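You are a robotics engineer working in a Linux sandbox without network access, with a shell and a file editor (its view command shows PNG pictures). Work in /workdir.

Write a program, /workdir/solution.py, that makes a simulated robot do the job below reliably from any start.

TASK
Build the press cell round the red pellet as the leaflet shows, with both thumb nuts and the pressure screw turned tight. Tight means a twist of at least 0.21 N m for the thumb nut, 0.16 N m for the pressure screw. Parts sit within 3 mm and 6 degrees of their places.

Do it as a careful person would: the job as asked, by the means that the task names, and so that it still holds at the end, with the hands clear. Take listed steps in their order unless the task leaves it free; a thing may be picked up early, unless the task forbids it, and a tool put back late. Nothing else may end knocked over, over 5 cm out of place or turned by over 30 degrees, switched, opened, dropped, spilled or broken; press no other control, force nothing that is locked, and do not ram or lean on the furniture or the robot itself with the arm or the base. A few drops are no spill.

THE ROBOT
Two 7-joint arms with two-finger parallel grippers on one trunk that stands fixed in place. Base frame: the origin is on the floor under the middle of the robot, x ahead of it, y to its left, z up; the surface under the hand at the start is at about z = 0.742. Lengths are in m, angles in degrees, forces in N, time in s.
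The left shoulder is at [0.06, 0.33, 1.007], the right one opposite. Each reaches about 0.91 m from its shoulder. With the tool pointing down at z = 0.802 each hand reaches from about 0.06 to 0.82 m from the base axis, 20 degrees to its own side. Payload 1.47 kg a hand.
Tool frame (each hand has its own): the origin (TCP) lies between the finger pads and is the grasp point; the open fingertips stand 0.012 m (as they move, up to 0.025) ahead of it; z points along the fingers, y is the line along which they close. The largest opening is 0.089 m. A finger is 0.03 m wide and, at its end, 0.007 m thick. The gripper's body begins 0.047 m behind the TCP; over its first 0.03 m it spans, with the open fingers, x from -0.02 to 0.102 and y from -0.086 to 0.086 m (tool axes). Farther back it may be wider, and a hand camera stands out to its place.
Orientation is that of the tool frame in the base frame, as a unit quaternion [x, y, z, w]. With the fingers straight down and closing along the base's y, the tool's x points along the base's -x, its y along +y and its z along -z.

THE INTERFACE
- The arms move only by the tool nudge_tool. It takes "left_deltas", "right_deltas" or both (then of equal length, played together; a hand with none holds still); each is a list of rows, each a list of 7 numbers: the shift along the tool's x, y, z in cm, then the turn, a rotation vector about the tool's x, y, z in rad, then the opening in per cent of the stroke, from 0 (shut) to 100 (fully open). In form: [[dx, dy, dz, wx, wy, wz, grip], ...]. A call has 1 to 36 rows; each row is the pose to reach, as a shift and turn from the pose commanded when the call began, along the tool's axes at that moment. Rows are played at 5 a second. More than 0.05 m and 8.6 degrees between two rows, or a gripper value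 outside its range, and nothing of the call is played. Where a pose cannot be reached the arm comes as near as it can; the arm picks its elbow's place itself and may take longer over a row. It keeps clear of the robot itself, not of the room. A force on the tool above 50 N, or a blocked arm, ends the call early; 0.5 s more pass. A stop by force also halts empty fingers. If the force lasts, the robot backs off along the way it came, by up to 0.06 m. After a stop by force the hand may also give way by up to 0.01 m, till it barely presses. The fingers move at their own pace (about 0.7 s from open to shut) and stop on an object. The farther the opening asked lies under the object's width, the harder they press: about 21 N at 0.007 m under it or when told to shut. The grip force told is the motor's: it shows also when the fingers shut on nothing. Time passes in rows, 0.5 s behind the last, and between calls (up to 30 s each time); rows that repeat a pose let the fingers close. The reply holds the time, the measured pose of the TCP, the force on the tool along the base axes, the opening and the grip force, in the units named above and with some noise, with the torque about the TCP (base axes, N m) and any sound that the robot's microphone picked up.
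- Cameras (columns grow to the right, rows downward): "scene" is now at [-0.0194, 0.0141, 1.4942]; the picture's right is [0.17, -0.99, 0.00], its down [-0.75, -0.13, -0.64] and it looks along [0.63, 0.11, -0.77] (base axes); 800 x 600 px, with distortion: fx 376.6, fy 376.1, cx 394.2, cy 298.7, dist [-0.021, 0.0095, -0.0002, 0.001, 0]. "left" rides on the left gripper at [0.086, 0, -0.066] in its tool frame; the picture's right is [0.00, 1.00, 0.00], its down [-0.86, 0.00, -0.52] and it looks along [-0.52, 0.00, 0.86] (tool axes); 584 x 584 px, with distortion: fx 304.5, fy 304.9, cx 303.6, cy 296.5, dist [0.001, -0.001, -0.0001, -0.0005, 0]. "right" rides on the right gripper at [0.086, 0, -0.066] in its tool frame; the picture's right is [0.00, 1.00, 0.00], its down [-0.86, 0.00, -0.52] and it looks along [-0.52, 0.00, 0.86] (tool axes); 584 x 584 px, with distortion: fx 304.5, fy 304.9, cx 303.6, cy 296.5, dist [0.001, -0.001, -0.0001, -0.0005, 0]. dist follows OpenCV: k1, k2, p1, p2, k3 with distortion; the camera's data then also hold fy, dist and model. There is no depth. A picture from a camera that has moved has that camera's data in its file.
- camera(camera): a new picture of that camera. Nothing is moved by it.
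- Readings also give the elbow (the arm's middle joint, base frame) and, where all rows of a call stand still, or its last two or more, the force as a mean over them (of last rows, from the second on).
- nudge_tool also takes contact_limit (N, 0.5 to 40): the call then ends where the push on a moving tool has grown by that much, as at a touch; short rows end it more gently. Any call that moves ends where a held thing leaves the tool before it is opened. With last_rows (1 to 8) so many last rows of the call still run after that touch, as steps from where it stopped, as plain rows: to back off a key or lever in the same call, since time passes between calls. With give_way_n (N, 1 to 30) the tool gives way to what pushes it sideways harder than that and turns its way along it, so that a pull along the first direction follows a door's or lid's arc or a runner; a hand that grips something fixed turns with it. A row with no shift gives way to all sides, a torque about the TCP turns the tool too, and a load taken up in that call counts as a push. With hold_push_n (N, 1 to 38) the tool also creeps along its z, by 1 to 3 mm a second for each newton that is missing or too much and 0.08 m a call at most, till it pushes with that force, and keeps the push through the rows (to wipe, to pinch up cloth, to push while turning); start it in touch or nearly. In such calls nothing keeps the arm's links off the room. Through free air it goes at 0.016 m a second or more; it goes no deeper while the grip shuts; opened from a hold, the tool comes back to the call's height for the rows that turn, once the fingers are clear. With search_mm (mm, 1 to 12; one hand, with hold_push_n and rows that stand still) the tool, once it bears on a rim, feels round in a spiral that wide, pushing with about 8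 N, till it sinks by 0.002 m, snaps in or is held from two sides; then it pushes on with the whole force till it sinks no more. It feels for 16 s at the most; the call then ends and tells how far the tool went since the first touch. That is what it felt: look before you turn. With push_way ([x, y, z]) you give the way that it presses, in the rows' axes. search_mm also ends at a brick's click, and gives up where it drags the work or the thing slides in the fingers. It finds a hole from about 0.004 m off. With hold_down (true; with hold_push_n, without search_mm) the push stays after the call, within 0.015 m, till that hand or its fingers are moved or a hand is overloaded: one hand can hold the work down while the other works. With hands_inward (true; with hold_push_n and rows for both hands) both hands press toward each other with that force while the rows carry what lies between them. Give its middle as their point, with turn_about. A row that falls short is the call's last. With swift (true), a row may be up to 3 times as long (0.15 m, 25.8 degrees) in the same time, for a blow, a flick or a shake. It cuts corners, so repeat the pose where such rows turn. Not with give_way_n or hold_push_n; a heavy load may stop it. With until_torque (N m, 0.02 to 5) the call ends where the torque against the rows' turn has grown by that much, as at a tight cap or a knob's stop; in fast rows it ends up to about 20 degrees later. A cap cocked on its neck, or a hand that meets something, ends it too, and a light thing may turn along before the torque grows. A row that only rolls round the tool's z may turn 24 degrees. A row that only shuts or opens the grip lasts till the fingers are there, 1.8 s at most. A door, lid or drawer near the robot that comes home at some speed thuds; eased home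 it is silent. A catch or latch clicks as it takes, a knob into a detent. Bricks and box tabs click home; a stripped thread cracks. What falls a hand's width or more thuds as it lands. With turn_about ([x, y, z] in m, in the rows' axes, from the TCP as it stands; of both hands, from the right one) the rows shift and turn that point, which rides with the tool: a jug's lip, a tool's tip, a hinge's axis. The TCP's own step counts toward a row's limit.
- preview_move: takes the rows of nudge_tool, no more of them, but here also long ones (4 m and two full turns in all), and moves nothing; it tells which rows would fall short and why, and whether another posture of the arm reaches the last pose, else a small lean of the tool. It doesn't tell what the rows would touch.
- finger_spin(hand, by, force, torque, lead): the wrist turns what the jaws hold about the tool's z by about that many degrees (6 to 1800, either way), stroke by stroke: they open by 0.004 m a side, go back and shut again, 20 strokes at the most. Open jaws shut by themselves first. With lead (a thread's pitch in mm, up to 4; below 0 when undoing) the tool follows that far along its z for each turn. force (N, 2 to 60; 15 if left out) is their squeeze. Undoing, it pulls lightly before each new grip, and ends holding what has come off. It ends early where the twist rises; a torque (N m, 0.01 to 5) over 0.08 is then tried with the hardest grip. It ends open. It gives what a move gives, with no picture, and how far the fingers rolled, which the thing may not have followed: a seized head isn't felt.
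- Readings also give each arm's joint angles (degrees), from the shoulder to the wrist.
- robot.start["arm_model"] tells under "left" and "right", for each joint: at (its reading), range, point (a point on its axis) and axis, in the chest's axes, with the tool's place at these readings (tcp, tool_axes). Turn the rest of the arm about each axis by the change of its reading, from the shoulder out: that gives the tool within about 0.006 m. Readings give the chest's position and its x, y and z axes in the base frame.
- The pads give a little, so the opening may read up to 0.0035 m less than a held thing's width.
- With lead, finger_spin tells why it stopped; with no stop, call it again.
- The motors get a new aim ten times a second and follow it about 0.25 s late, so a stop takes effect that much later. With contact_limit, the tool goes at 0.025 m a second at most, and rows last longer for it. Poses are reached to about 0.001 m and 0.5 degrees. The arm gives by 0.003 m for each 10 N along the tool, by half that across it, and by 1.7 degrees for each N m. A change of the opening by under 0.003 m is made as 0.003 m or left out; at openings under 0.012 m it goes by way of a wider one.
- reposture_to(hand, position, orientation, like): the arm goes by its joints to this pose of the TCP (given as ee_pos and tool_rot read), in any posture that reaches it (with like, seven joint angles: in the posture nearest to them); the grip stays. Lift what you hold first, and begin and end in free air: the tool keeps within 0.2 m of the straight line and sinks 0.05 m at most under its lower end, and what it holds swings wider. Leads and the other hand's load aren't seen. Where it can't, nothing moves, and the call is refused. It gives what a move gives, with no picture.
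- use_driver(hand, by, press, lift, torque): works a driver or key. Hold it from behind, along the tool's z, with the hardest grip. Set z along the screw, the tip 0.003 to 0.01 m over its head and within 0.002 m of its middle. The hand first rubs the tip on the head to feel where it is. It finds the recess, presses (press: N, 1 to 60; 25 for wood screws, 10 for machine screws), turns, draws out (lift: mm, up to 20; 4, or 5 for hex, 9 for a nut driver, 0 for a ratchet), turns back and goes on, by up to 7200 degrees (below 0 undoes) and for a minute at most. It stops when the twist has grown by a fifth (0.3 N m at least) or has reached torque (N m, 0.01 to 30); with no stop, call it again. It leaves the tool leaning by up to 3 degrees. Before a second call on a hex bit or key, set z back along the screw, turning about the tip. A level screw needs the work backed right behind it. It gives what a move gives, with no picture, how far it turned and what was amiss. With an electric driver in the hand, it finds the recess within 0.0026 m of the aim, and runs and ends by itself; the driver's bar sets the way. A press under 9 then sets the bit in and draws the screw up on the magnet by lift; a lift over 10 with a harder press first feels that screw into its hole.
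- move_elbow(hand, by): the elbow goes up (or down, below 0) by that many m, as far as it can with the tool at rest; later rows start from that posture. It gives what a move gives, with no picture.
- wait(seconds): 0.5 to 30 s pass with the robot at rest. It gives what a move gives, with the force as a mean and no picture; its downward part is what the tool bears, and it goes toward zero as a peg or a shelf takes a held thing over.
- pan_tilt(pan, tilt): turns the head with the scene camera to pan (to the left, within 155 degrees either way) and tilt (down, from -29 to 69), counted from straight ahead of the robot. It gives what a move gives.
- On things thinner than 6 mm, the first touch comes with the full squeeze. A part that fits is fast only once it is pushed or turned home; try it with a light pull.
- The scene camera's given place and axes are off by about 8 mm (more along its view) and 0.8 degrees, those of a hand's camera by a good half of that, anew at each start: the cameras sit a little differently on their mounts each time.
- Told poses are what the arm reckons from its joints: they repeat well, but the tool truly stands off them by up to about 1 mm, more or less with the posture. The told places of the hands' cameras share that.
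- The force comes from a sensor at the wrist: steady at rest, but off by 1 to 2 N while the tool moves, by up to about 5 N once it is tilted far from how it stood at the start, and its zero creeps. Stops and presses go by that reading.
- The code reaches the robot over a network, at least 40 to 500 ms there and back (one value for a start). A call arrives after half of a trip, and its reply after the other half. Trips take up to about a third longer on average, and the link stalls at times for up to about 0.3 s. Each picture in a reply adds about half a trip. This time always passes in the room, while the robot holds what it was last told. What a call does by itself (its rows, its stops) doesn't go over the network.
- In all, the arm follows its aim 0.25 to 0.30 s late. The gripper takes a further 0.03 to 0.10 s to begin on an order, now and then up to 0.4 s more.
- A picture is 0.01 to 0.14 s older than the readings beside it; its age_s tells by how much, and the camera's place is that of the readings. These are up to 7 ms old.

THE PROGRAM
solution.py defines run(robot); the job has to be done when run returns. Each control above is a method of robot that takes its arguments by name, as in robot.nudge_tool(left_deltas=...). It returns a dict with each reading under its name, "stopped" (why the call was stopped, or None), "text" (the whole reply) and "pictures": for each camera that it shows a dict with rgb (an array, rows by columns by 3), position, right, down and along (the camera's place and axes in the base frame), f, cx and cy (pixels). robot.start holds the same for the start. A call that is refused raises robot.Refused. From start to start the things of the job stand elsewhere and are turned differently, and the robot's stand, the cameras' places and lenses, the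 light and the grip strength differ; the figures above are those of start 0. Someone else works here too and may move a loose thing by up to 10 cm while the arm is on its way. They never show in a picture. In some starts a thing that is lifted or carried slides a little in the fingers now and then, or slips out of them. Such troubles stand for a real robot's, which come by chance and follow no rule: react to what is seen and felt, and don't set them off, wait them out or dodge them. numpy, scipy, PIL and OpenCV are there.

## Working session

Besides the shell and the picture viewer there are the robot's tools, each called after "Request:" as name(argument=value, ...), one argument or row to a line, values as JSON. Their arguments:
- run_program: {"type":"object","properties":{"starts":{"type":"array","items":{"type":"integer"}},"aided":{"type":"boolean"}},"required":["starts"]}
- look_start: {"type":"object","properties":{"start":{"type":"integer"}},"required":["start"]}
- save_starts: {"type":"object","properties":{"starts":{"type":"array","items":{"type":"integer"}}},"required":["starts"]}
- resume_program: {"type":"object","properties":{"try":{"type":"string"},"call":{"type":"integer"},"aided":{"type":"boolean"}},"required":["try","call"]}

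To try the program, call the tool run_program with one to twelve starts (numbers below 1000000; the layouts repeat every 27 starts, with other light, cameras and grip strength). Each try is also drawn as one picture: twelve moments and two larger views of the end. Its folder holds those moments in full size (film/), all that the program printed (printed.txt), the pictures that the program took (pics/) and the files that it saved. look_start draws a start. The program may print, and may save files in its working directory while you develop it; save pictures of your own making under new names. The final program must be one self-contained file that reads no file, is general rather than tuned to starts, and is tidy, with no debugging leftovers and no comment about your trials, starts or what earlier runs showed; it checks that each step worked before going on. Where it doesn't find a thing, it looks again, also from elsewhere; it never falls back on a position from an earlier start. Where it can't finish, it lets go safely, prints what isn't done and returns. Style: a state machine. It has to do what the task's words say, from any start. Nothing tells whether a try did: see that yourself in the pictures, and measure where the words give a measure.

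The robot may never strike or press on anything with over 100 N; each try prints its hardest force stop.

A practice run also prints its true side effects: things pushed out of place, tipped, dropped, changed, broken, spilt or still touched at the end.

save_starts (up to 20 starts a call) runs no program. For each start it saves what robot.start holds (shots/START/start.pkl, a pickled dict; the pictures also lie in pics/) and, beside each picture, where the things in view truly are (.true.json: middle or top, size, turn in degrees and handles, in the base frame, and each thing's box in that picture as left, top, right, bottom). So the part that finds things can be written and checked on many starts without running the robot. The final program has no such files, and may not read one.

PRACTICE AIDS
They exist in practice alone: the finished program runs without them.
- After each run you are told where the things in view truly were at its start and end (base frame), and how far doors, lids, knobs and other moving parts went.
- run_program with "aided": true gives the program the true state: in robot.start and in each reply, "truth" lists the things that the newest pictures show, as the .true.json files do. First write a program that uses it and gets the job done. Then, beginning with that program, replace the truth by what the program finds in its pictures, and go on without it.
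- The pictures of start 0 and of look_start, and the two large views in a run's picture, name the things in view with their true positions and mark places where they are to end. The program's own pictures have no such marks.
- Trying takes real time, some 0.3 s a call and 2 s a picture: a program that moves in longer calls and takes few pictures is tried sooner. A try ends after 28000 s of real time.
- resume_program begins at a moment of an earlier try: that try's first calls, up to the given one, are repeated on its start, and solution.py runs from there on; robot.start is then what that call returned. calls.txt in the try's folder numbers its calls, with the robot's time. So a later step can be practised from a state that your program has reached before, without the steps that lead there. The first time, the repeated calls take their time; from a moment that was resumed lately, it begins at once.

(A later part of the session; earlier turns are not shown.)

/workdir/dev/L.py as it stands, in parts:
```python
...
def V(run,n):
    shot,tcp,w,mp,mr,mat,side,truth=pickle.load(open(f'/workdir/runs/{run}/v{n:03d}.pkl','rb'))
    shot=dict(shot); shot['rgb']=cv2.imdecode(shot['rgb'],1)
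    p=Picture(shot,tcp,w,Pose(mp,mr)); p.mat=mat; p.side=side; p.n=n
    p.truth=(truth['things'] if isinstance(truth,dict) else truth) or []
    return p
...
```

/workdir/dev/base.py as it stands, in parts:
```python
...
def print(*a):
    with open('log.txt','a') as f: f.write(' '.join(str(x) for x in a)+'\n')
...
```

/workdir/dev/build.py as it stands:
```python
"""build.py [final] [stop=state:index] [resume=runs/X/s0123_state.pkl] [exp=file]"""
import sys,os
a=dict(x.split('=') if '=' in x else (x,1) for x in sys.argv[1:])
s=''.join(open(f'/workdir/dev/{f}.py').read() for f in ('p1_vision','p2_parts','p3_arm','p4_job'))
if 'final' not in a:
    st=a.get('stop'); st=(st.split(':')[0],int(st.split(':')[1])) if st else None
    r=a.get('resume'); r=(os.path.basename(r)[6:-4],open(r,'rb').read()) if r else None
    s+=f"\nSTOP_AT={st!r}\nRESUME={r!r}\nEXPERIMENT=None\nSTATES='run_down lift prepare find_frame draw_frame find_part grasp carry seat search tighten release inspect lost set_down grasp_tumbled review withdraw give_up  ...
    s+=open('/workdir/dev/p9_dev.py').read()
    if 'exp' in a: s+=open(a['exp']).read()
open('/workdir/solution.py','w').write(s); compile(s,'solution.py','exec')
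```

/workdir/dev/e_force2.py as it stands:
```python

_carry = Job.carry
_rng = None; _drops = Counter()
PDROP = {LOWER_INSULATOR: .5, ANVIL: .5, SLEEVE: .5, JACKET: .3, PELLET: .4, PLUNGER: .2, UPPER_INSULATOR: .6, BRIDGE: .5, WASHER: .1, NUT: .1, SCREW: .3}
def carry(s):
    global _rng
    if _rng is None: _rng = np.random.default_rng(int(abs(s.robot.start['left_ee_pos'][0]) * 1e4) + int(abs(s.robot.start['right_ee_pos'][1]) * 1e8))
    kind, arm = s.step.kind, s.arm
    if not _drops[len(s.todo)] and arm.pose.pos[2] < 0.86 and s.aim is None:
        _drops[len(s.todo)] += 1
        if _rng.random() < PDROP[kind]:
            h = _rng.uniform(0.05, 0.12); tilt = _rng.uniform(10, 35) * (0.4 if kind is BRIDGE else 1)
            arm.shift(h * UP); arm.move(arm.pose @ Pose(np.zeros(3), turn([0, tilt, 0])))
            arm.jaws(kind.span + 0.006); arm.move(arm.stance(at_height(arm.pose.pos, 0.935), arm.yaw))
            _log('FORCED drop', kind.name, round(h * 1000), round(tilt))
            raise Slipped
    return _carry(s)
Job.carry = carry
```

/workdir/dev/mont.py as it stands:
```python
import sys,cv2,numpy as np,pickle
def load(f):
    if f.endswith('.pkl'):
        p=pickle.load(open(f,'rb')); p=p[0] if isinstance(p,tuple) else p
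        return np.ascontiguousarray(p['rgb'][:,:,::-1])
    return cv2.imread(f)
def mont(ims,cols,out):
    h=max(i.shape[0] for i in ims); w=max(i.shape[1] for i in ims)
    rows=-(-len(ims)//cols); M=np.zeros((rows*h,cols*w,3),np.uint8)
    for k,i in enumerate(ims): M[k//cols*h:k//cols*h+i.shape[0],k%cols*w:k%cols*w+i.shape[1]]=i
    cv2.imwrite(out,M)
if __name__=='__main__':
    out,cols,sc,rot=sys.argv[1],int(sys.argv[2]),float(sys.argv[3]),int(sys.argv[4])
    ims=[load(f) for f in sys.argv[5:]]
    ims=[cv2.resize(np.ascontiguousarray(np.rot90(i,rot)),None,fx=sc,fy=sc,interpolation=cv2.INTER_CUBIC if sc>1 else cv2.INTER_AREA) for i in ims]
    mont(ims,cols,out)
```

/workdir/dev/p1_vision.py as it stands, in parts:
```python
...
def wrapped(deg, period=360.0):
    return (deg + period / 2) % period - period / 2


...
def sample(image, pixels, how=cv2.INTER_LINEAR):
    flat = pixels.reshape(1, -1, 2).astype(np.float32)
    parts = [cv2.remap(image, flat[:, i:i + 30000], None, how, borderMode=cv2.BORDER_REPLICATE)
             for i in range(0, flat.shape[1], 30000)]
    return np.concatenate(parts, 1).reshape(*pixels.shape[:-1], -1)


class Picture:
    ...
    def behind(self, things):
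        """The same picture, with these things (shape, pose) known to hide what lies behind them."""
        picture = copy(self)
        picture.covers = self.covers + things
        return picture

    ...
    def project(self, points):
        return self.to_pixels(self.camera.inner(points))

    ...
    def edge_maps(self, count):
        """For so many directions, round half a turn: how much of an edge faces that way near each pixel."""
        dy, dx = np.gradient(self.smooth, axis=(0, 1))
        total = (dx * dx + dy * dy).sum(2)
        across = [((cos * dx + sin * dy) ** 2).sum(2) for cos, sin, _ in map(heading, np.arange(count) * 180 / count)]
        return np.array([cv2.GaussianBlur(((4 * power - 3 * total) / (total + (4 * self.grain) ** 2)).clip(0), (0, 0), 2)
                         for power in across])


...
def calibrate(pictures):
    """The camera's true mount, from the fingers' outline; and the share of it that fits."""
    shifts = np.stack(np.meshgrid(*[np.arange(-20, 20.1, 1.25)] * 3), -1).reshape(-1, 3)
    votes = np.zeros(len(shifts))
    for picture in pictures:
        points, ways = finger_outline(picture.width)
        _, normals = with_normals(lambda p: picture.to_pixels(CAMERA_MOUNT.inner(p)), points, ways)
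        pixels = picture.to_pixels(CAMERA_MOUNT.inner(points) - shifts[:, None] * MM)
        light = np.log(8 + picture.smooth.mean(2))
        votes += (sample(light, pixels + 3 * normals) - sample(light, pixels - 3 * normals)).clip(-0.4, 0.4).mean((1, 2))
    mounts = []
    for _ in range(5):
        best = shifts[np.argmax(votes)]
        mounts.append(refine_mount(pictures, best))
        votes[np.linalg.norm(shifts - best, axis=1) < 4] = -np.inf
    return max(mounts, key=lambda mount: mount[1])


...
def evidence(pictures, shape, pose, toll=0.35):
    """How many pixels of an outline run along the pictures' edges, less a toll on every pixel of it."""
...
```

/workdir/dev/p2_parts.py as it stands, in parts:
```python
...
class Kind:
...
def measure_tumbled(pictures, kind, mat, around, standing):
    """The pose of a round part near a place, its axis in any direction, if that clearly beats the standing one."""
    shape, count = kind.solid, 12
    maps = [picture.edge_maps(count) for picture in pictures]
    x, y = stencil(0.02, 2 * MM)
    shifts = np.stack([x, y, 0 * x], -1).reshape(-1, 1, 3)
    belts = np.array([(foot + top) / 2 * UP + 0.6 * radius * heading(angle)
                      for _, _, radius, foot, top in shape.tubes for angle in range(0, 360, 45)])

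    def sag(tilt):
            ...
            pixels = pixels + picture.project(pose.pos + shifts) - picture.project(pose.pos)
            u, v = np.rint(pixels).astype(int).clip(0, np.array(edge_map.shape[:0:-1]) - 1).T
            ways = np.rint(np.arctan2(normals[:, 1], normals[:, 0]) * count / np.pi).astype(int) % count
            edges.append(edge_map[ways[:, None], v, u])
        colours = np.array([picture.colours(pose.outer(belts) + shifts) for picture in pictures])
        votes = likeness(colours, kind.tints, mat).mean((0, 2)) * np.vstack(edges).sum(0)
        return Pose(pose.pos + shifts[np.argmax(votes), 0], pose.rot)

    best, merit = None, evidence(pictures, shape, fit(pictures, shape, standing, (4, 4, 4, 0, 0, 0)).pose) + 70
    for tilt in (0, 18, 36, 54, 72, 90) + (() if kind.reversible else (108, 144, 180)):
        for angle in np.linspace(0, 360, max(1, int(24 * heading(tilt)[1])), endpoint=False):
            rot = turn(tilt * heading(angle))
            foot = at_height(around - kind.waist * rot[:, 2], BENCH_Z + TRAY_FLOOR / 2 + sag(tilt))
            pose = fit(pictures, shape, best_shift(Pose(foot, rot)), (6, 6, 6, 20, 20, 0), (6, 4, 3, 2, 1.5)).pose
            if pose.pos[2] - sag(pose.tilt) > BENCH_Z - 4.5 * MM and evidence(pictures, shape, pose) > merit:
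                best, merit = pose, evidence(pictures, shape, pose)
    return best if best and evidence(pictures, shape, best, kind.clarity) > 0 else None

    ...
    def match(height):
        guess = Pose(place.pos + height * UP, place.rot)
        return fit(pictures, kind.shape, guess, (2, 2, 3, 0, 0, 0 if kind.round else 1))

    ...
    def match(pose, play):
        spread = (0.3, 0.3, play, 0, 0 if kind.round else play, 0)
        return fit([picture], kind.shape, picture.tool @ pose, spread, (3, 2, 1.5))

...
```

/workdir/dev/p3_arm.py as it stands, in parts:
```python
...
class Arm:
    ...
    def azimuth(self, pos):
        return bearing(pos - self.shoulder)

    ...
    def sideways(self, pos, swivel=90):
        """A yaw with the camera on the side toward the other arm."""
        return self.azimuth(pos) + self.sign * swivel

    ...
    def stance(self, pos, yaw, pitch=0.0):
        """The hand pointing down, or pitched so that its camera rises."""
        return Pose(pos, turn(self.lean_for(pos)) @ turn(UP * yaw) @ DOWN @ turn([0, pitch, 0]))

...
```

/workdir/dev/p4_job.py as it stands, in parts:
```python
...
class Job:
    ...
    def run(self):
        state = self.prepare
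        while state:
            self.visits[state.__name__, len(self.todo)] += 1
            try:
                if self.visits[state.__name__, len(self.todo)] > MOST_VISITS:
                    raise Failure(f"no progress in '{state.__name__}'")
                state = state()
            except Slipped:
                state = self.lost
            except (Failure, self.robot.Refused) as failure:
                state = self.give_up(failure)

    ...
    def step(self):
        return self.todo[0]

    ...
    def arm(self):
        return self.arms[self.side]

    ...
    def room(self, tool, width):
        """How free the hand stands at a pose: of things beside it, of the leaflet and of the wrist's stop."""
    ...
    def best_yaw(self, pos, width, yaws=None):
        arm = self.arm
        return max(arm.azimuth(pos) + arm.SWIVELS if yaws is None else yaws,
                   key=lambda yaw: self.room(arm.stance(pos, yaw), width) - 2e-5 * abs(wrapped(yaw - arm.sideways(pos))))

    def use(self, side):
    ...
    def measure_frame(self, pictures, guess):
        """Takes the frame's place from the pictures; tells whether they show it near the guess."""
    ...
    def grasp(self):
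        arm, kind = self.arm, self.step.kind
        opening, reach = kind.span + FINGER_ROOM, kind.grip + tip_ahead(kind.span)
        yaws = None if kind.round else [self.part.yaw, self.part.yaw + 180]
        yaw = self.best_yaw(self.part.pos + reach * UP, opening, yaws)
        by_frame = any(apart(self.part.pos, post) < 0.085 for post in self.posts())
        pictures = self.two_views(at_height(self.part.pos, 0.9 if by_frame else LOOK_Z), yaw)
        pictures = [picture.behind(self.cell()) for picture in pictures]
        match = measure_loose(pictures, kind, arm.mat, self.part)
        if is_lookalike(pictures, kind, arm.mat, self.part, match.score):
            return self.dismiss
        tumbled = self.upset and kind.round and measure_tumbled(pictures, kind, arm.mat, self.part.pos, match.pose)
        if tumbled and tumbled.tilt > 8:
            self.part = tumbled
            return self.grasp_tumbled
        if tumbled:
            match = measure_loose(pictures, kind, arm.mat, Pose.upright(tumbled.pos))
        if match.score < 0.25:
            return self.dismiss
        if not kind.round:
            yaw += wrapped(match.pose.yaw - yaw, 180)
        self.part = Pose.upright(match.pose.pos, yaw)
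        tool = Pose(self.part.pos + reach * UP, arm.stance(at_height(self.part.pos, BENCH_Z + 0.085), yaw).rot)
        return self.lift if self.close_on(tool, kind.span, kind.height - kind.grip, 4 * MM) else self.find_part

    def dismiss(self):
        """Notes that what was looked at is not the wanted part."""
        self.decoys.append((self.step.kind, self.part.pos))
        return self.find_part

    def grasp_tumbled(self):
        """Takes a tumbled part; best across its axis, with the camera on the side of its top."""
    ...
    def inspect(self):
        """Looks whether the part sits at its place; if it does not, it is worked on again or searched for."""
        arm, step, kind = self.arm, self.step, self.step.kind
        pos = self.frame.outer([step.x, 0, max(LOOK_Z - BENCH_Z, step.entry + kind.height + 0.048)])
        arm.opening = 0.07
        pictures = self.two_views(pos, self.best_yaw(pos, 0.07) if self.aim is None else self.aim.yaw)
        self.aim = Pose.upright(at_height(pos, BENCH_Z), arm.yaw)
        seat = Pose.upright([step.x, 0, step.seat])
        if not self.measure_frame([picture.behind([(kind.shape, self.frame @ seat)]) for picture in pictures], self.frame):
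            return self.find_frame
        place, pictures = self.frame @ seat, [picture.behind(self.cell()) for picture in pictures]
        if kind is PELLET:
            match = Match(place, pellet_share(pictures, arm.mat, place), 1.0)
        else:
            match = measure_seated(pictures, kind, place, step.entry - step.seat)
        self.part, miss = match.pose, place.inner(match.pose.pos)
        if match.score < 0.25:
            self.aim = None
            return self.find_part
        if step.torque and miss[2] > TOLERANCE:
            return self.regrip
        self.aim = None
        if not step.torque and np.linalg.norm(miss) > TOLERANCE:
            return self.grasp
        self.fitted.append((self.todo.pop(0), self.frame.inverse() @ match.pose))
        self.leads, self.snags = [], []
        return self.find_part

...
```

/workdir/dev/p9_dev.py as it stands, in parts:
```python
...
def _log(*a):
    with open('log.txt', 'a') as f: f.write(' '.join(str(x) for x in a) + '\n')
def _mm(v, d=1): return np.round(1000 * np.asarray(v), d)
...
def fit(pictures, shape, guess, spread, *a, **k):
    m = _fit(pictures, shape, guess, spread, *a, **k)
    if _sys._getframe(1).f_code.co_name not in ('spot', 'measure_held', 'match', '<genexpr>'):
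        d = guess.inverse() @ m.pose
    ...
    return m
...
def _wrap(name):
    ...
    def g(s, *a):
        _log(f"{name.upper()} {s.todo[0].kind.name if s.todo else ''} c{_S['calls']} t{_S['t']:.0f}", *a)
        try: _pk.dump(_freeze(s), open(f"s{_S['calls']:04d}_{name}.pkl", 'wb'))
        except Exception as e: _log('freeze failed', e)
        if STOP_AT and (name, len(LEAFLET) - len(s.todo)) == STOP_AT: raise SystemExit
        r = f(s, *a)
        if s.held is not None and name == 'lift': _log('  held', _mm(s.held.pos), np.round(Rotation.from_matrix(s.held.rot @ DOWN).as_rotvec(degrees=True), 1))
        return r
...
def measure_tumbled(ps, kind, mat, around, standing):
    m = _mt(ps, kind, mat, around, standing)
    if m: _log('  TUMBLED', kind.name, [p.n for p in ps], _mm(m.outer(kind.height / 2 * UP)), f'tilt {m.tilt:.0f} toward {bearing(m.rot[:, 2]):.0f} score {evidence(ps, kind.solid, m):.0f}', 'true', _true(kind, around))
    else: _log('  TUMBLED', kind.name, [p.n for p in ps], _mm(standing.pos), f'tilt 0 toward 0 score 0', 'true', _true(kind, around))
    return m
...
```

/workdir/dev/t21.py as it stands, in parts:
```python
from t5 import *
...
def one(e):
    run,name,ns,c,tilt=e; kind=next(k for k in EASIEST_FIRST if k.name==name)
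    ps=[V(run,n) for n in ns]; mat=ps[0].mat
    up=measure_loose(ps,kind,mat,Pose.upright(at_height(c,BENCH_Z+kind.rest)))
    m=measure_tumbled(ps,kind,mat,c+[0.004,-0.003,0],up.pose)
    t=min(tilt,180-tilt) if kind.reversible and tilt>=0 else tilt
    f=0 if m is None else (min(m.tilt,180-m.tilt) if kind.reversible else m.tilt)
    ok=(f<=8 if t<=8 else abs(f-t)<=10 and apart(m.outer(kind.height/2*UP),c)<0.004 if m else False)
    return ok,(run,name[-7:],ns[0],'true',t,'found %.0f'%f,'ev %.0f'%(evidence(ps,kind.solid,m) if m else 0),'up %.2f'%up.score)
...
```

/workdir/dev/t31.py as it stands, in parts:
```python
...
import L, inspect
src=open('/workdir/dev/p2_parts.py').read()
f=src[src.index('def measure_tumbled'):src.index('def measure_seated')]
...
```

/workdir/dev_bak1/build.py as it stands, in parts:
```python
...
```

```bash
cd /workdir && cp -r dev/p[0-9]*.py dev_bak4/../ 2>/dev/null; rm -f p[0-9]_*.py; mkdir -p dev_bak5 && cp dev/p[0-9]_*.py dev_bak5/ && python3 - <<'E'
import re
p='/workdir/dev/p2_parts.py'; s=open(p).read()
s=s.replace('''    """The pose of a round part near a place, its axis in any direction, if that clearly beats the standing one."""''','''    """The pose of a round part near a place, its axis in any direction, if that clearly beats the standing match."""''')
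s=s.replace('''    best, merit = None, evidence(pictures, shape, fit(pictures, shape, standing, (4, 4, 4, 0, 0, 0)).pose) + 70
''','''    upright = fit(pictures, shape, standing.pose, (4, 4, 4, 0, 0, 0)).pose
    best, merit = None, evidence(pictures, shape, upright) + 200 * max(0.0, standing.score - 0.4)
''')
open(p,'w').write(s)
p='/workdir/dev/p4_job.py'; s=open(p).read()
s=s.replace("self.part.pos, match.pose)\n        if tumbled and","self.part.pos, match)\n        if tumbled and")
open(p,'w').write(s)
p='/workdir/dev/p9_dev.py'; s=open(p).read()
s=s.replace("_mm(standing.pos), f'tilt 0","_mm(standing.pose.pos), f'tilt 0")
open(p,'w').write(s)
p='/workdir/dev/t21.py'; s=open(p).read()
s=s.replace("0],up.pose)","0],up)")
open(p,'w').write(s)
E
grep -n "measure_tumbled" dev/p*.py; ls /workdir; grep -n -v "^    c\|FIT other" runs/031_start45/log.txt | sed -n '/FORCED drop pressure/,/GRASP_TUMBLED/p' | cut -c1-170 | head -90
```

```text
dev/p2_parts.py:222:def measure_tumbled(pictures, kind, mat, around, standing):
dev/p4_job.py:279:        tumbled = self.upset and kind.round and measure_tumbled(pictures, kind, arm.mat, self.part.pos, match)
dev/p9_dev.py:98:_mt = measure_tumbled
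dev/p9_dev.py:99:def measure_tumbled(ps, kind, mat, around, standing):
dev
dev_bak1
dev_bak2
dev_bak3
dev_bak4
dev_bak5
pics
runs
shots
solution.py
start0
1985:FORCED drop pressure screw 71 28
1986:LOST pressure screw c531 t1200
1989:FIND_PART pressure screw c533 t1205
1991:    pic 135 (c535)
1992:  SPOT pressure screw []
1993:  BLOBS pressure screw [[799, -51]]
1994:GRASP pressure screw c535 t1207
1997:    pic 136 (c538)
1999:    pic 137 (c540)
2000:  LOOSE pressure screw [136, 137] [800.3 -52.5 740.5] yaw0.0 score -0.11 true ([687.0, -354.0, 754.0], 70)
2126:  TUMBLED pressure screw [136, 137] [800.3 -52.5 740.5] tilt 0 toward 0 score 0 true ([687.0, -354.0, 754.0], 70)
2127:DISMISS pressure screw c540 t1218
2128:FIND_PART pressure screw c540 t1218
2131:    pic 138 (c543)
2132:  SPOT pressure screw []
2133:  BLOBS pressure screw []
2134:    pic 139 (c544)
2135:  SPOT pressure screw []
2136:  BLOBS pressure screw []
2138:    pic 140 (c546)
2139:  SPOT pressure screw []
2140:  BLOBS pressure screw [[823, -26], [798, 78]]
2142:GRASP pressure screw c547 t1241
2145:    pic 141 (c550)
2147:    pic 142 (c552)
2148:  LOOSE pressure screw [141, 142] [800.   79.2 745.7] yaw0.0 score -0.01 true ([687.0, -354.0, 754.0], 70)
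2274:  TUMBLED pressure screw [141, 142] [800.   79.2 745.7] tilt 0 toward 0 score 0 true ([687.0, -354.0, 754.0], 70)
2275:DISMISS pressure screw c552 t1252
2276:FIND_PART pressure screw c552 t1252
2280:    pic 143 (c556)
2281:  SPOT pressure screw []
2282:  BLOBS pressure screw []
2283:    pic 144 (c557)
2284:  SPOT pressure screw []
2285:  BLOBS pressure screw []
2288:      | right hand out of reach, approached as far as the arm can: row 12 (row 12: the arm is stretched; short by 0.017 m and 2.0 degrees)
2290:      | right hand out of reach, approached as far as the arm can: row 1 (row 1: the arm is stretched; short by 0.015 m and 1.0 degrees)
2291:    pic 145 (c561)
2292:  SPOT pressure screw []
2293:  BLOBS pressure screw [[831, -38], [874, 105], [805, 127]]
2296:GRASP pressure screw c563 t1284
2299:    pic 146 (c566)
2301:    pic 147 (c568)
2302:  LOOSE pressure screw [146, 147] [802.2 124.7 751.6] yaw0.0 score -0.03 true ([687.0, -354.0, 754.0], 70)
2428:  TUMBLED pressure screw [146, 147] [802.2 124.7 751.6] tilt 0 toward 0 score 0 true ([687.0, -354.0, 754.0], 70)
2429:DISMISS pressure screw c568 t1295
2430:FIND_PART pressure screw c568 t1295
2434:    pic 148 (c572)
2435:  SPOT pressure screw []
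2436:  BLOBS pressure screw []
2437:    pic 149 (c573)
2438:  SPOT pressure screw []
2439:  BLOBS pressure screw []
2441:      | right hand out of reach, approached as far as the arm can: row 11 (row 11: the arm is stretched; short by 0.01 m and 0.0 degrees)
2443:      | right hand out of reach, approached as far as the arm can: row 1 (row 1: the arm is stretched; short by 0.016 m and 1.0 degrees)
2444:    pic 150 (c576)
2445:  SPOT pressure screw []
2446:  BLOBS pressure screw [[837, -30], [891, 114], [816, 136]]
2448:GRASP pressure screw c577 t1324
2451:    pic 151 (c580)
2453:    pic 152 (c582)
2454:  LOOSE pressure screw [151, 152] [816.9 134.5 745.7] yaw0.0 score -0.15 true ([687.0, -354.0, 754.0], 70)
2580:  TUMBLED pressure screw [151, 152] [816.9 134.5 745.7] tilt 0 toward 0 score 0 true ([687.0, -354.0, 754.0], 70)
2581:DISMISS pressure screw c582 t1334
2582:FIND_PART pressure screw c582 t1334
2586:    pic 153 (c586)
2587:  SPOT pressure screw []
2588:  BLOBS pressure screw []
2589:    pic 154 (c587)
2590:  SPOT pressure screw []
2591:  BLOBS pressure screw []
2593:      | right hand out of reach, approached as far as the arm can: row 10 (row 10: the arm is stretched; short by 0.011 m and 1.0 degrees)
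2595:      | right hand out of reach, approached as far as the arm can: row 1 (row 1: the arm is stretched; short by 0.016 m and 1.0 degrees)
2596:    pic 155 (c590)
2597:  SPOT pressure screw []
2598:  BLOBS pressure screw [[840, -27], [895, 118], [820, 138]]
2600:    pic 156 (c592)
2601:  SPOT pressure screw []
2602:  BLOBS pressure screw []
2604:    pic 157 (c594)
2605:  SPOT pressure screw []
2606:  BLOBS pressure screw []
2608:    pic 158 (c596)
2609:  SPOT pressure screw []
2610:  BLOBS pressure screw [[684, -368]]
2611:GRASP pressure screw c596 t1367
2614:    pic 159 (c599)
2616:    pic 160 (c601)
2617:  LOOSE pressure screw [159, 160] [ 684.5 -367.9  747.1] yaw0.0 score -0.22 true ([687.0, -354.0, 754.0], 70)
2743:  TUMBLED pressure screw [159, 160] [ 686.9 -355.2  752.4] tilt 66 toward -107 score 254 true ([687.0, -354.0, 754.0], 70)
```

```bash
cd /workdir && python3 - <<'E'
import json,glob,collections,numpy as np
D=collections.defaultdict(list)
for f in glob.glob('shots/*/pics/*scene*.true.json')+glob.glob('shots/*/*scene*.true.json'):
    j=json.load(open(f)); T=j['things'] if isinstance(j,dict) else j
    for t in T:
        c=t.get('centre') or t.get('top') or t.get('middle')
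        if c: D[t['name']].append(c+t.get('size',[0,0,0]))
for k,v in D.items():
    v=np.array(v); print(k,len(v),'x',v[:,0].min(),v[:,0].max(),'y',v[:,1].min(),v[:,1].max(),'size',v[0,3:])
E
```

```text
press cell frame 30 x 0.563 0.672 y -0.083 0.164 size [0.18  0.072 0.134]
white insulator 30 x 0.566 0.64 y 0.199 0.405 size [0.036 0.036 0.014]
steel anvil 30 x 0.628 0.704 y 0.26 0.467 size [0.026 0.026 0.027]
beige sleeve 30 x 0.564 0.64 y 0.137 0.343 size [0.034 0.032 0.034]
blue jacket 30 x 0.69 0.766 y 0.259 0.467 size [0.038 0.036 0.024]
red pellet 30 x 0.628 0.702 y 0.198 0.405 size [0.013 0.013 0.01 ]
brass plunger 30 x 0.688 0.763 y 0.135 0.343 size [0.026 0.026 0.031]
black insulator 30 x 0.566 0.642 y 0.261 0.467 size [0.036 0.036 0.014]
blue bridge 30 x 0.695 0.755 y -0.29 -0.069 size [0.172 0.032 0.018]
thick washer 60 x 0.631 0.694 y -0.284 -0.003 size [0.022 0.021 0.004]
thumb nut 60 x 0.574 0.636 y -0.279 0.0 size [0.028 0.028 0.015]
pressure screw 30 x 0.629 0.7 y -0.346 -0.127 size [0.034 0.034 0.05 ]
white clamp tray 24 x 0.635 0.696 y -0.284 -0.065 size [0.21  0.2   0.022]
grey piston tray 23 x 0.628 0.686 y 0.215 0.405 size [0.2   0.2   0.016]
towel 7 x 0.575 0.625 y 0.532 0.632 size [0. 0. 0.]
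blue lab t-shirt 1 x 0.485 0.485 y -0.721 -0.721 size [0. 0. 0.]
```

```bash
cd /workdir && for r in 031_start43 031_start45 031_start42 031_start44 031_start46; do echo == $r; grep -v "^    c\|FIT other" runs/$r/log.txt | sed -n '/FORCED drop pressure/,$p' | grep -E "TUMBLED|LOOSE|^SET_DOWN|^LIFT|^GRASP_T|^END" | cut -c1-150; done
```

```text
== 031_start43
  LOOSE pressure screw [141, 142] [ 585.8 -254.3  745.7] yaw0.0 score -0.27 true ([594.0, -265.0, 763.0], 90)
  TUMBLED pressure screw [141, 142] [ 594.  -265.1  761.2] tilt 89 toward 118 score 180 true ([594.0, -265.0, 763.0], 90)
GRASP_TUMBLED pressure screw c561 t1336
SET_DOWN pressure screw c572 t1364
  LOOSE pressure screw [144, 145] [603.  -92.1 745.7] yaw0.0 score -0.22 true ([590.0, -103.0, 758.0], 70)
  TUMBLED pressure screw [144, 145] [ 590.2 -102.7  755. ] tilt 68 toward 27 score 190 true ([590.0, -103.0, 758.0], 70)
GRASP_TUMBLED pressure screw c589 t1406
  LOOSE pressure screw [147, 148] [601.  -92.1 745.7] yaw0.0 score -0.19 true ([589.0, -101.0, 758.0], 70)
  TUMBLED pressure screw [147, 148] [ 589.2 -100.7  755.1] tilt 69 toward 30 score 197 true ([589.0, -101.0, 758.0], 70)
GRASP_TUMBLED pressure screw c606 t1451
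  LOOSE pressure screw [150, 151] [600.9 -92.7 740.1] yaw0.0 score -0.17 true ([590.0, -101.0, 758.0], 70)
  TUMBLED pressure screw [150, 151] [ 589.4 -100.9  755.1] tilt 69 toward 30 score 203 true ([590.0, -101.0, 758.0], 70)
GRASP_TUMBLED pressure screw c624 t1506
SET_DOWN pressure screw c630 t1529
  LOOSE pressure screw [153, 154] [ 557.8 -107.4  737.7] yaw0.0 score -0.16 true ([564.0, -93.0, 758.0], 70)
  TUMBLED pressure screw [153, 154] [565.7 -92.8 758.7] tilt 66 toward -103 score 205 true ([564.0, -93.0, 758.0], 70)
GRASP_TUMBLED pressure screw c647 t1571
SET_DOWN pressure screw c658 t1605
  LOOSE pressure screw [156, 157] [608.4 -93.2 745.7] yaw0.0 score -0.20 true ([596.0, -101.0, 758.0], 70)
  TUMBLED pressure screw [156, 157] [ 595.7 -101.2  755.9] tilt 69 toward 23 score 211 true ([596.0, -101.0, 758.0], 70)
GRASP_TUMBLED pressure screw c675 t1646
SET_DOWN pressure screw c683 t1674
  LOOSE pressure screw [159, 160] [ 582.6 -100.2  745.7] yaw0.0 score -0.07 true ([584.0, -117.0, 762.0], 90)
  TUMBLED pressure screw [159, 160] [ 583.6 -116.8  759.4] tilt 89 toward 104 score 220 true ([584.0, -117.0, 762.0], 90)
GRASP_TUMBLED pressure screw c700 t1714
SET_DOWN pressure screw c709 t1740
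  LOOSE pressure screw [162, 163] [ 581.1 -105.8  745.7] yaw0.0 score -0.25 true ([569.0, -114.0, 758.0], 70)
  TUMBLED pressure screw [162, 163] [ 568.8 -113.9  755.9] tilt 72 toward 24 score 176 true ([569.0, -114.0, 758.0], 70)
GRASP_TUMBLED pressure screw c726 t1778
SET_DOWN pressure screw c735 t1807
  LOOSE pressure screw [165, 166] [ 581.7 -107.5  745.7] yaw0.0 score 0.72 true ([582.0, -107.0, 771.0], 0)
  TUMBLED pressure screw [165, 166] [ 581.7 -107.5  745.7] tilt 0 toward 0 score 0 true ([582.0, -107.0, 771.0], 0)
LIFT pressure screw c756 t1860
END 782 calls 172 pics t 2006.0 cpu 162
== 031_start45
  LOOSE pressure screw [136, 137] [800.3 -52.5 740.5] yaw0.0 score -0.11 true ([687.0, -354.0, 754.0], 70)
  TUMBLED pressure screw [136, 137] [800.3 -52.5 740.5] tilt 0 toward 0 score 0 true ([687.0, -354.0, 754.0], 70)
  LOOSE pressure screw [141, 142] [800.   79.2 745.7] yaw0.0 score -0.01 true ([687.0, -354.0, 754.0], 70)
  TUMBLED pressure screw [141, 142] [800.   79.2 745.7] tilt 0 toward 0 score 0 true ([687.0, -354.0, 754.0], 70)
  LOOSE pressure screw [146, 147] [802.2 124.7 751.6] yaw0.0 score -0.03 true ([687.0, -354.0, 754.0], 70)
  TUMBLED pressure screw [146, 147] [802.2 124.7 751.6] tilt 0 toward 0 score 0 true ([687.0, -354.0, 754.0], 70)
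  LOOSE pressure screw [151, 152] [816.9 134.5 745.7] yaw0.0 score -0.15 true ([687.0, -354.0, 754.0], 70)
  TUMBLED pressure screw [151, 152] [816.9 134.5 745.7] tilt 0 toward 0 score 0 true ([687.0, -354.0, 754.0], 70)
  LOOSE pressure screw [159, 160] [ 684.5 -367.9  747.1] yaw0.0 score -0.22 true ([687.0, -354.0, 754.0], 70)
  TUMBLED pressure screw [159, 160] [ 686.9 -355.2  752.4] tilt 66 toward -107 score 254 true ([687.0, -354.0, 754.0], 70)
GRASP_TUMBLED pressure screw c601 t1376
SET_DOWN pressure screw c610 t1408
  LOOSE pressure screw [162, 163] [583.3 -57.7 745.7] yaw0.0 score 0.72 true ([582.0, -58.0, 771.0], 0)
  TUMBLED pressure screw [162, 163] [583.3 -57.7 745.7] tilt 0 toward 0 score 0 true ([582.0, -58.0, 771.0], 0)
LIFT pressure screw c632 t1465
END 661 calls 169 pics t 1613.6 cpu 131
== 031_start42
== 031_start44
== 031_start46
```

```bash
cd /workdir && python3 - <<'E'
p='/workdir/dev/p4_job.py'; s=open(p).read()
s=s.replace('''        self.decoys.append((self.step.kind, self.part.pos))
        return self.find_part
''','''        self.decoys.append((self.step.kind, self.part.pos))
        self.loose = [entry for entry in self.loose if entry[1] is not self.part]
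        return self.find_part
''')
s=s.replace('''            except (Failure, self.robot.Refused) as failure:
''','''            except Exception as failure:  # whatever went wrong, the hands have to let go safely
''')
open(p,'w').write(s)
p='/workdir/dev/p9_dev.py'; s=open(p).read()
s=s.replace('''        r = f(s, *a)
        if s.held is not None and name == 'lift\'''','''        if name == 'give_up': _log(_tb.format_exc())
        r = f(s, *a)
        if s.held is not None and name == 'lift\'''')
open(p,'w').write(s)
E
python3 dev/build.py final; awk 'length>120{print FILENAME": "FNR": "length}' dev/p[1-4]_*.py; python3 -m pyflakes solution.py 2>&1 | head; python3 - <<'E'
import ast,re
s=open('/workdir/solution.py').read()
t=ast.parse(s)
names=set()
for n in ast.walk(t):
    if isinstance(n,(ast.FunctionDef,ast.ClassDef)): names.add(n.name)
    if isinstance(n,ast.Name) and isinstance(n.ctx,ast.Store): names.add(n.id)
    if isinstance(n,ast.Attribute) and isinstance(n.ctx,ast.Store): names.add(n.attr)
    if isinstance(n,ast.alias): names.add(n.asname or n.name)
    if isinstance(n,ast.arg): names.add(n.arg)
for n in sorted(names):
    if len(re.findall(r'\b'+re.escape(n)+r'\b',s))<2: print('unused',n)
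# unused locals
for f in ast.walk(t):
    if isinstance(f,ast.FunctionDef):
        st={n.id for n in ast.walk(f) if isinstance(n,ast.Name) and isinstance(n.ctx,ast.Store)}|{a.arg for a in f.args.args}
        ld={n.id for n in ast.walk(f) if isinstance(n,ast.Name) and isinstance(n.ctx,ast.Load)}
        u=st-ld-{'_','self'}
        if u: print(f.name,u)
print(len(s.split('\n')),'lines')
E
```

```text
dev/p1_vision.py: 302: 121
dev/p1_vision.py: 337: 121
dev/p4_job.py: 135: 121
dev/p4_job.py: 542: 123
python3.13: No module named pyflakes
unused __matmul__
1510 lines
```

```bash
cd /workdir/dev && cat > t32.py <<'E'
from L import *
ims=[]
for st in (104,105,107,109,111,113):
    run=f'029_start{st}'
    best=None
    for n in range(7,16):
        p=V(run,n); u=p.project(np.array([0.88,0.05,0.76]))
        d=np.abs(u-292).max()
        if best is None or d<best[0]: best=(d,p)
    ims.append(cv2.resize(best[1].rgb[:,:,::-1].astype(np.uint8),(500,500)))
cv2.imwrite('/tmp/a.png',np.vstack([np.hstack(ims[:3]),np.hstack(ims[3:])]))
E
python3 t32.py; ls /workdir/shots | tr '\n' ' '; ls /workdir/shots/3 /workdir/shots/3/pics
```

```text
0 1 10 11 12 13 14 15 16 17 18 19 2 20 21 22 23 24 25 26 27 28 29 3 4 5 6 7 8 9 /workdir/shots/3:
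pics
start.pkl

/workdir/shots/3/pics:
000_left.json
000_left.png
000_left.true.json
000_right.json
000_right.png
000_right.true.json
000_scene.json
000_scene.png
000_scene.true.json
```

View /tmp/a.png

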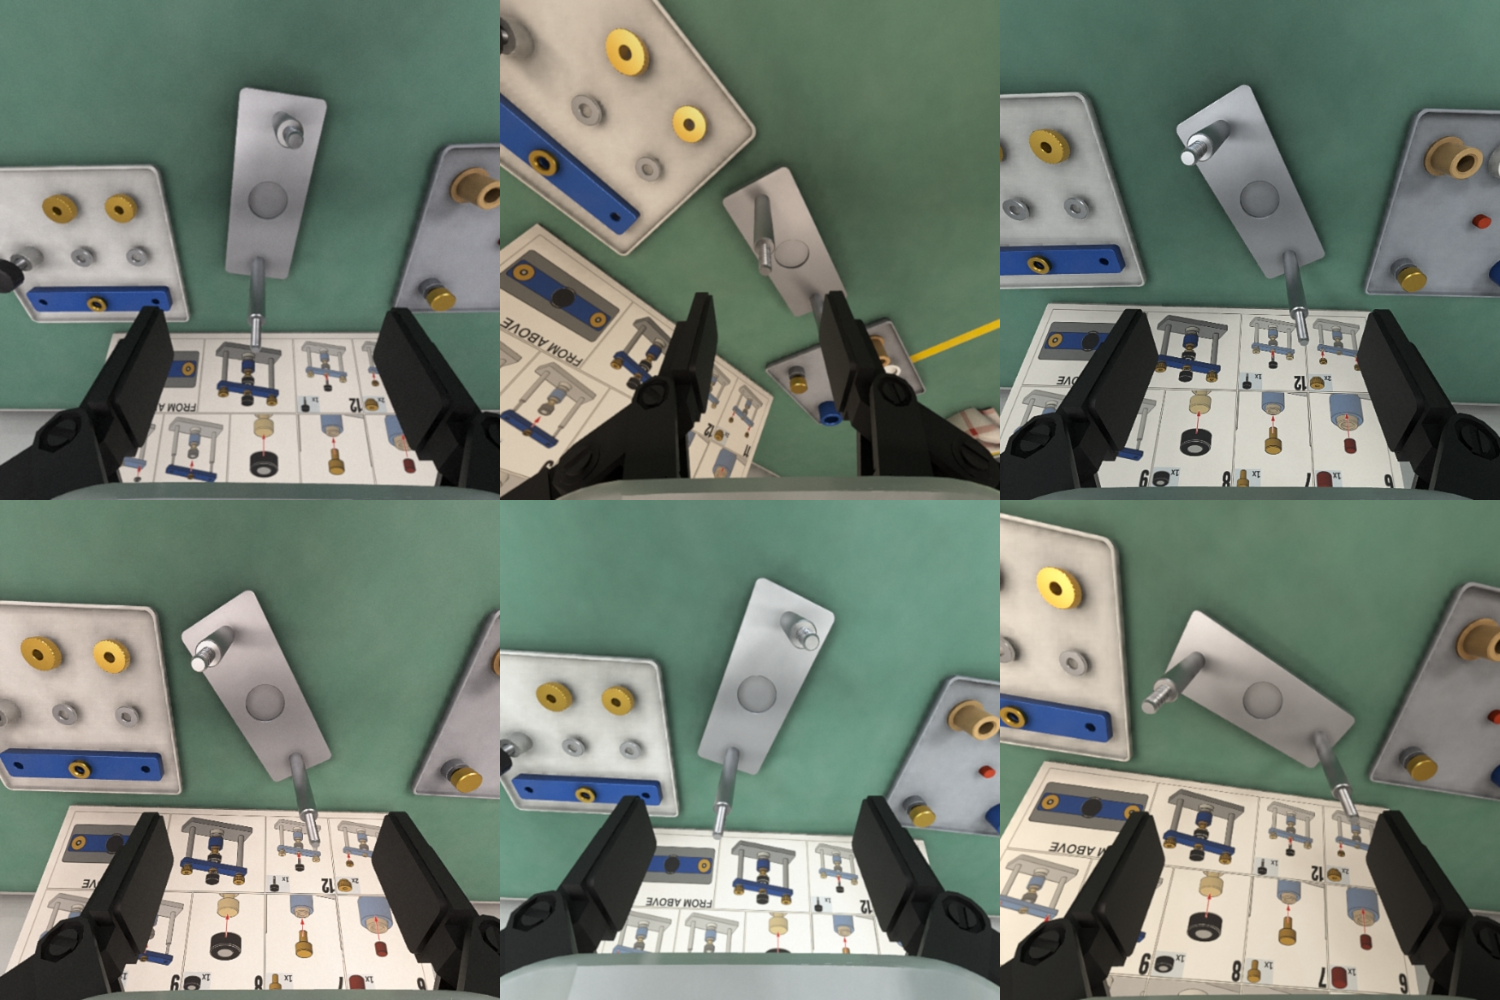

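```bash
cd /workdir && python3 - <<'E'
def sub(f,a,b):
    p=f'/workdir/dev/{f}.py'; s=open(p).read(); assert s.count(a)==1,(f,a,s.count(a)); open(p,'w').write(s.replace(a,b))
sub('p1_vision','''        return np.array([cv2.GaussianBlur(((4 * power - 3 * total) / (total + (4 * self.grain) ** 2)).clip(0), (0, 0), 2)
                         for power in across])
''','''        shares = ((4 * np.array(across) - 3 * total) / (total + (4 * self.grain) ** 2)).clip(0)
        return np.array([cv2.GaussianBlur(share, (0, 0), 2) for share in shares])
''')
sub('p1_vision','''        votes += (sample(light, pixels + 3 * normals) - sample(light, pixels - 3 * normals)).clip(-0.4, 0.4).mean((1, 2))
''','''        contrast = sample(light, pixels + 3 * normals) - sample(light, pixels - 3 * normals)
        votes += contrast.clip(-0.4, 0.4).mean((1, 2))
''')
sub('p4_job','''        arm = self.arm
        return max(arm.azimuth(pos) + arm.SWIVELS if yaws is None else yaws,
                   key=lambda yaw: self.room(arm.stance(pos, yaw), width) - 2e-5 * abs(wrapped(yaw - arm.sideways(pos))))
''','''        arm, usual = self.arm, self.arm.sideways(pos)
        return max(arm.azimuth(pos) + arm.SWIVELS if yaws is None else yaws,
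                   key=lambda yaw: self.room(arm.stance(pos, yaw), width) - 2e-5 * abs(wrapped(yaw - usual)))
''')
sub('p4_job','''        if not self.measure_frame([picture.behind([(kind.shape, self.frame @ seat)]) for picture in pictures], self.frame):
''','''        newcomer = [(kind.shape, self.frame @ seat)]
        if not self.measure_frame([picture.behind(newcomer) for picture in pictures], self.frame):
''')
E
awk 'length>120{print FILENAME": "FNR": "length}' dev/p[1-4]_*.py; python3 dev/build.py exp=dev/e_force2.py
```

```text
(no output)
```

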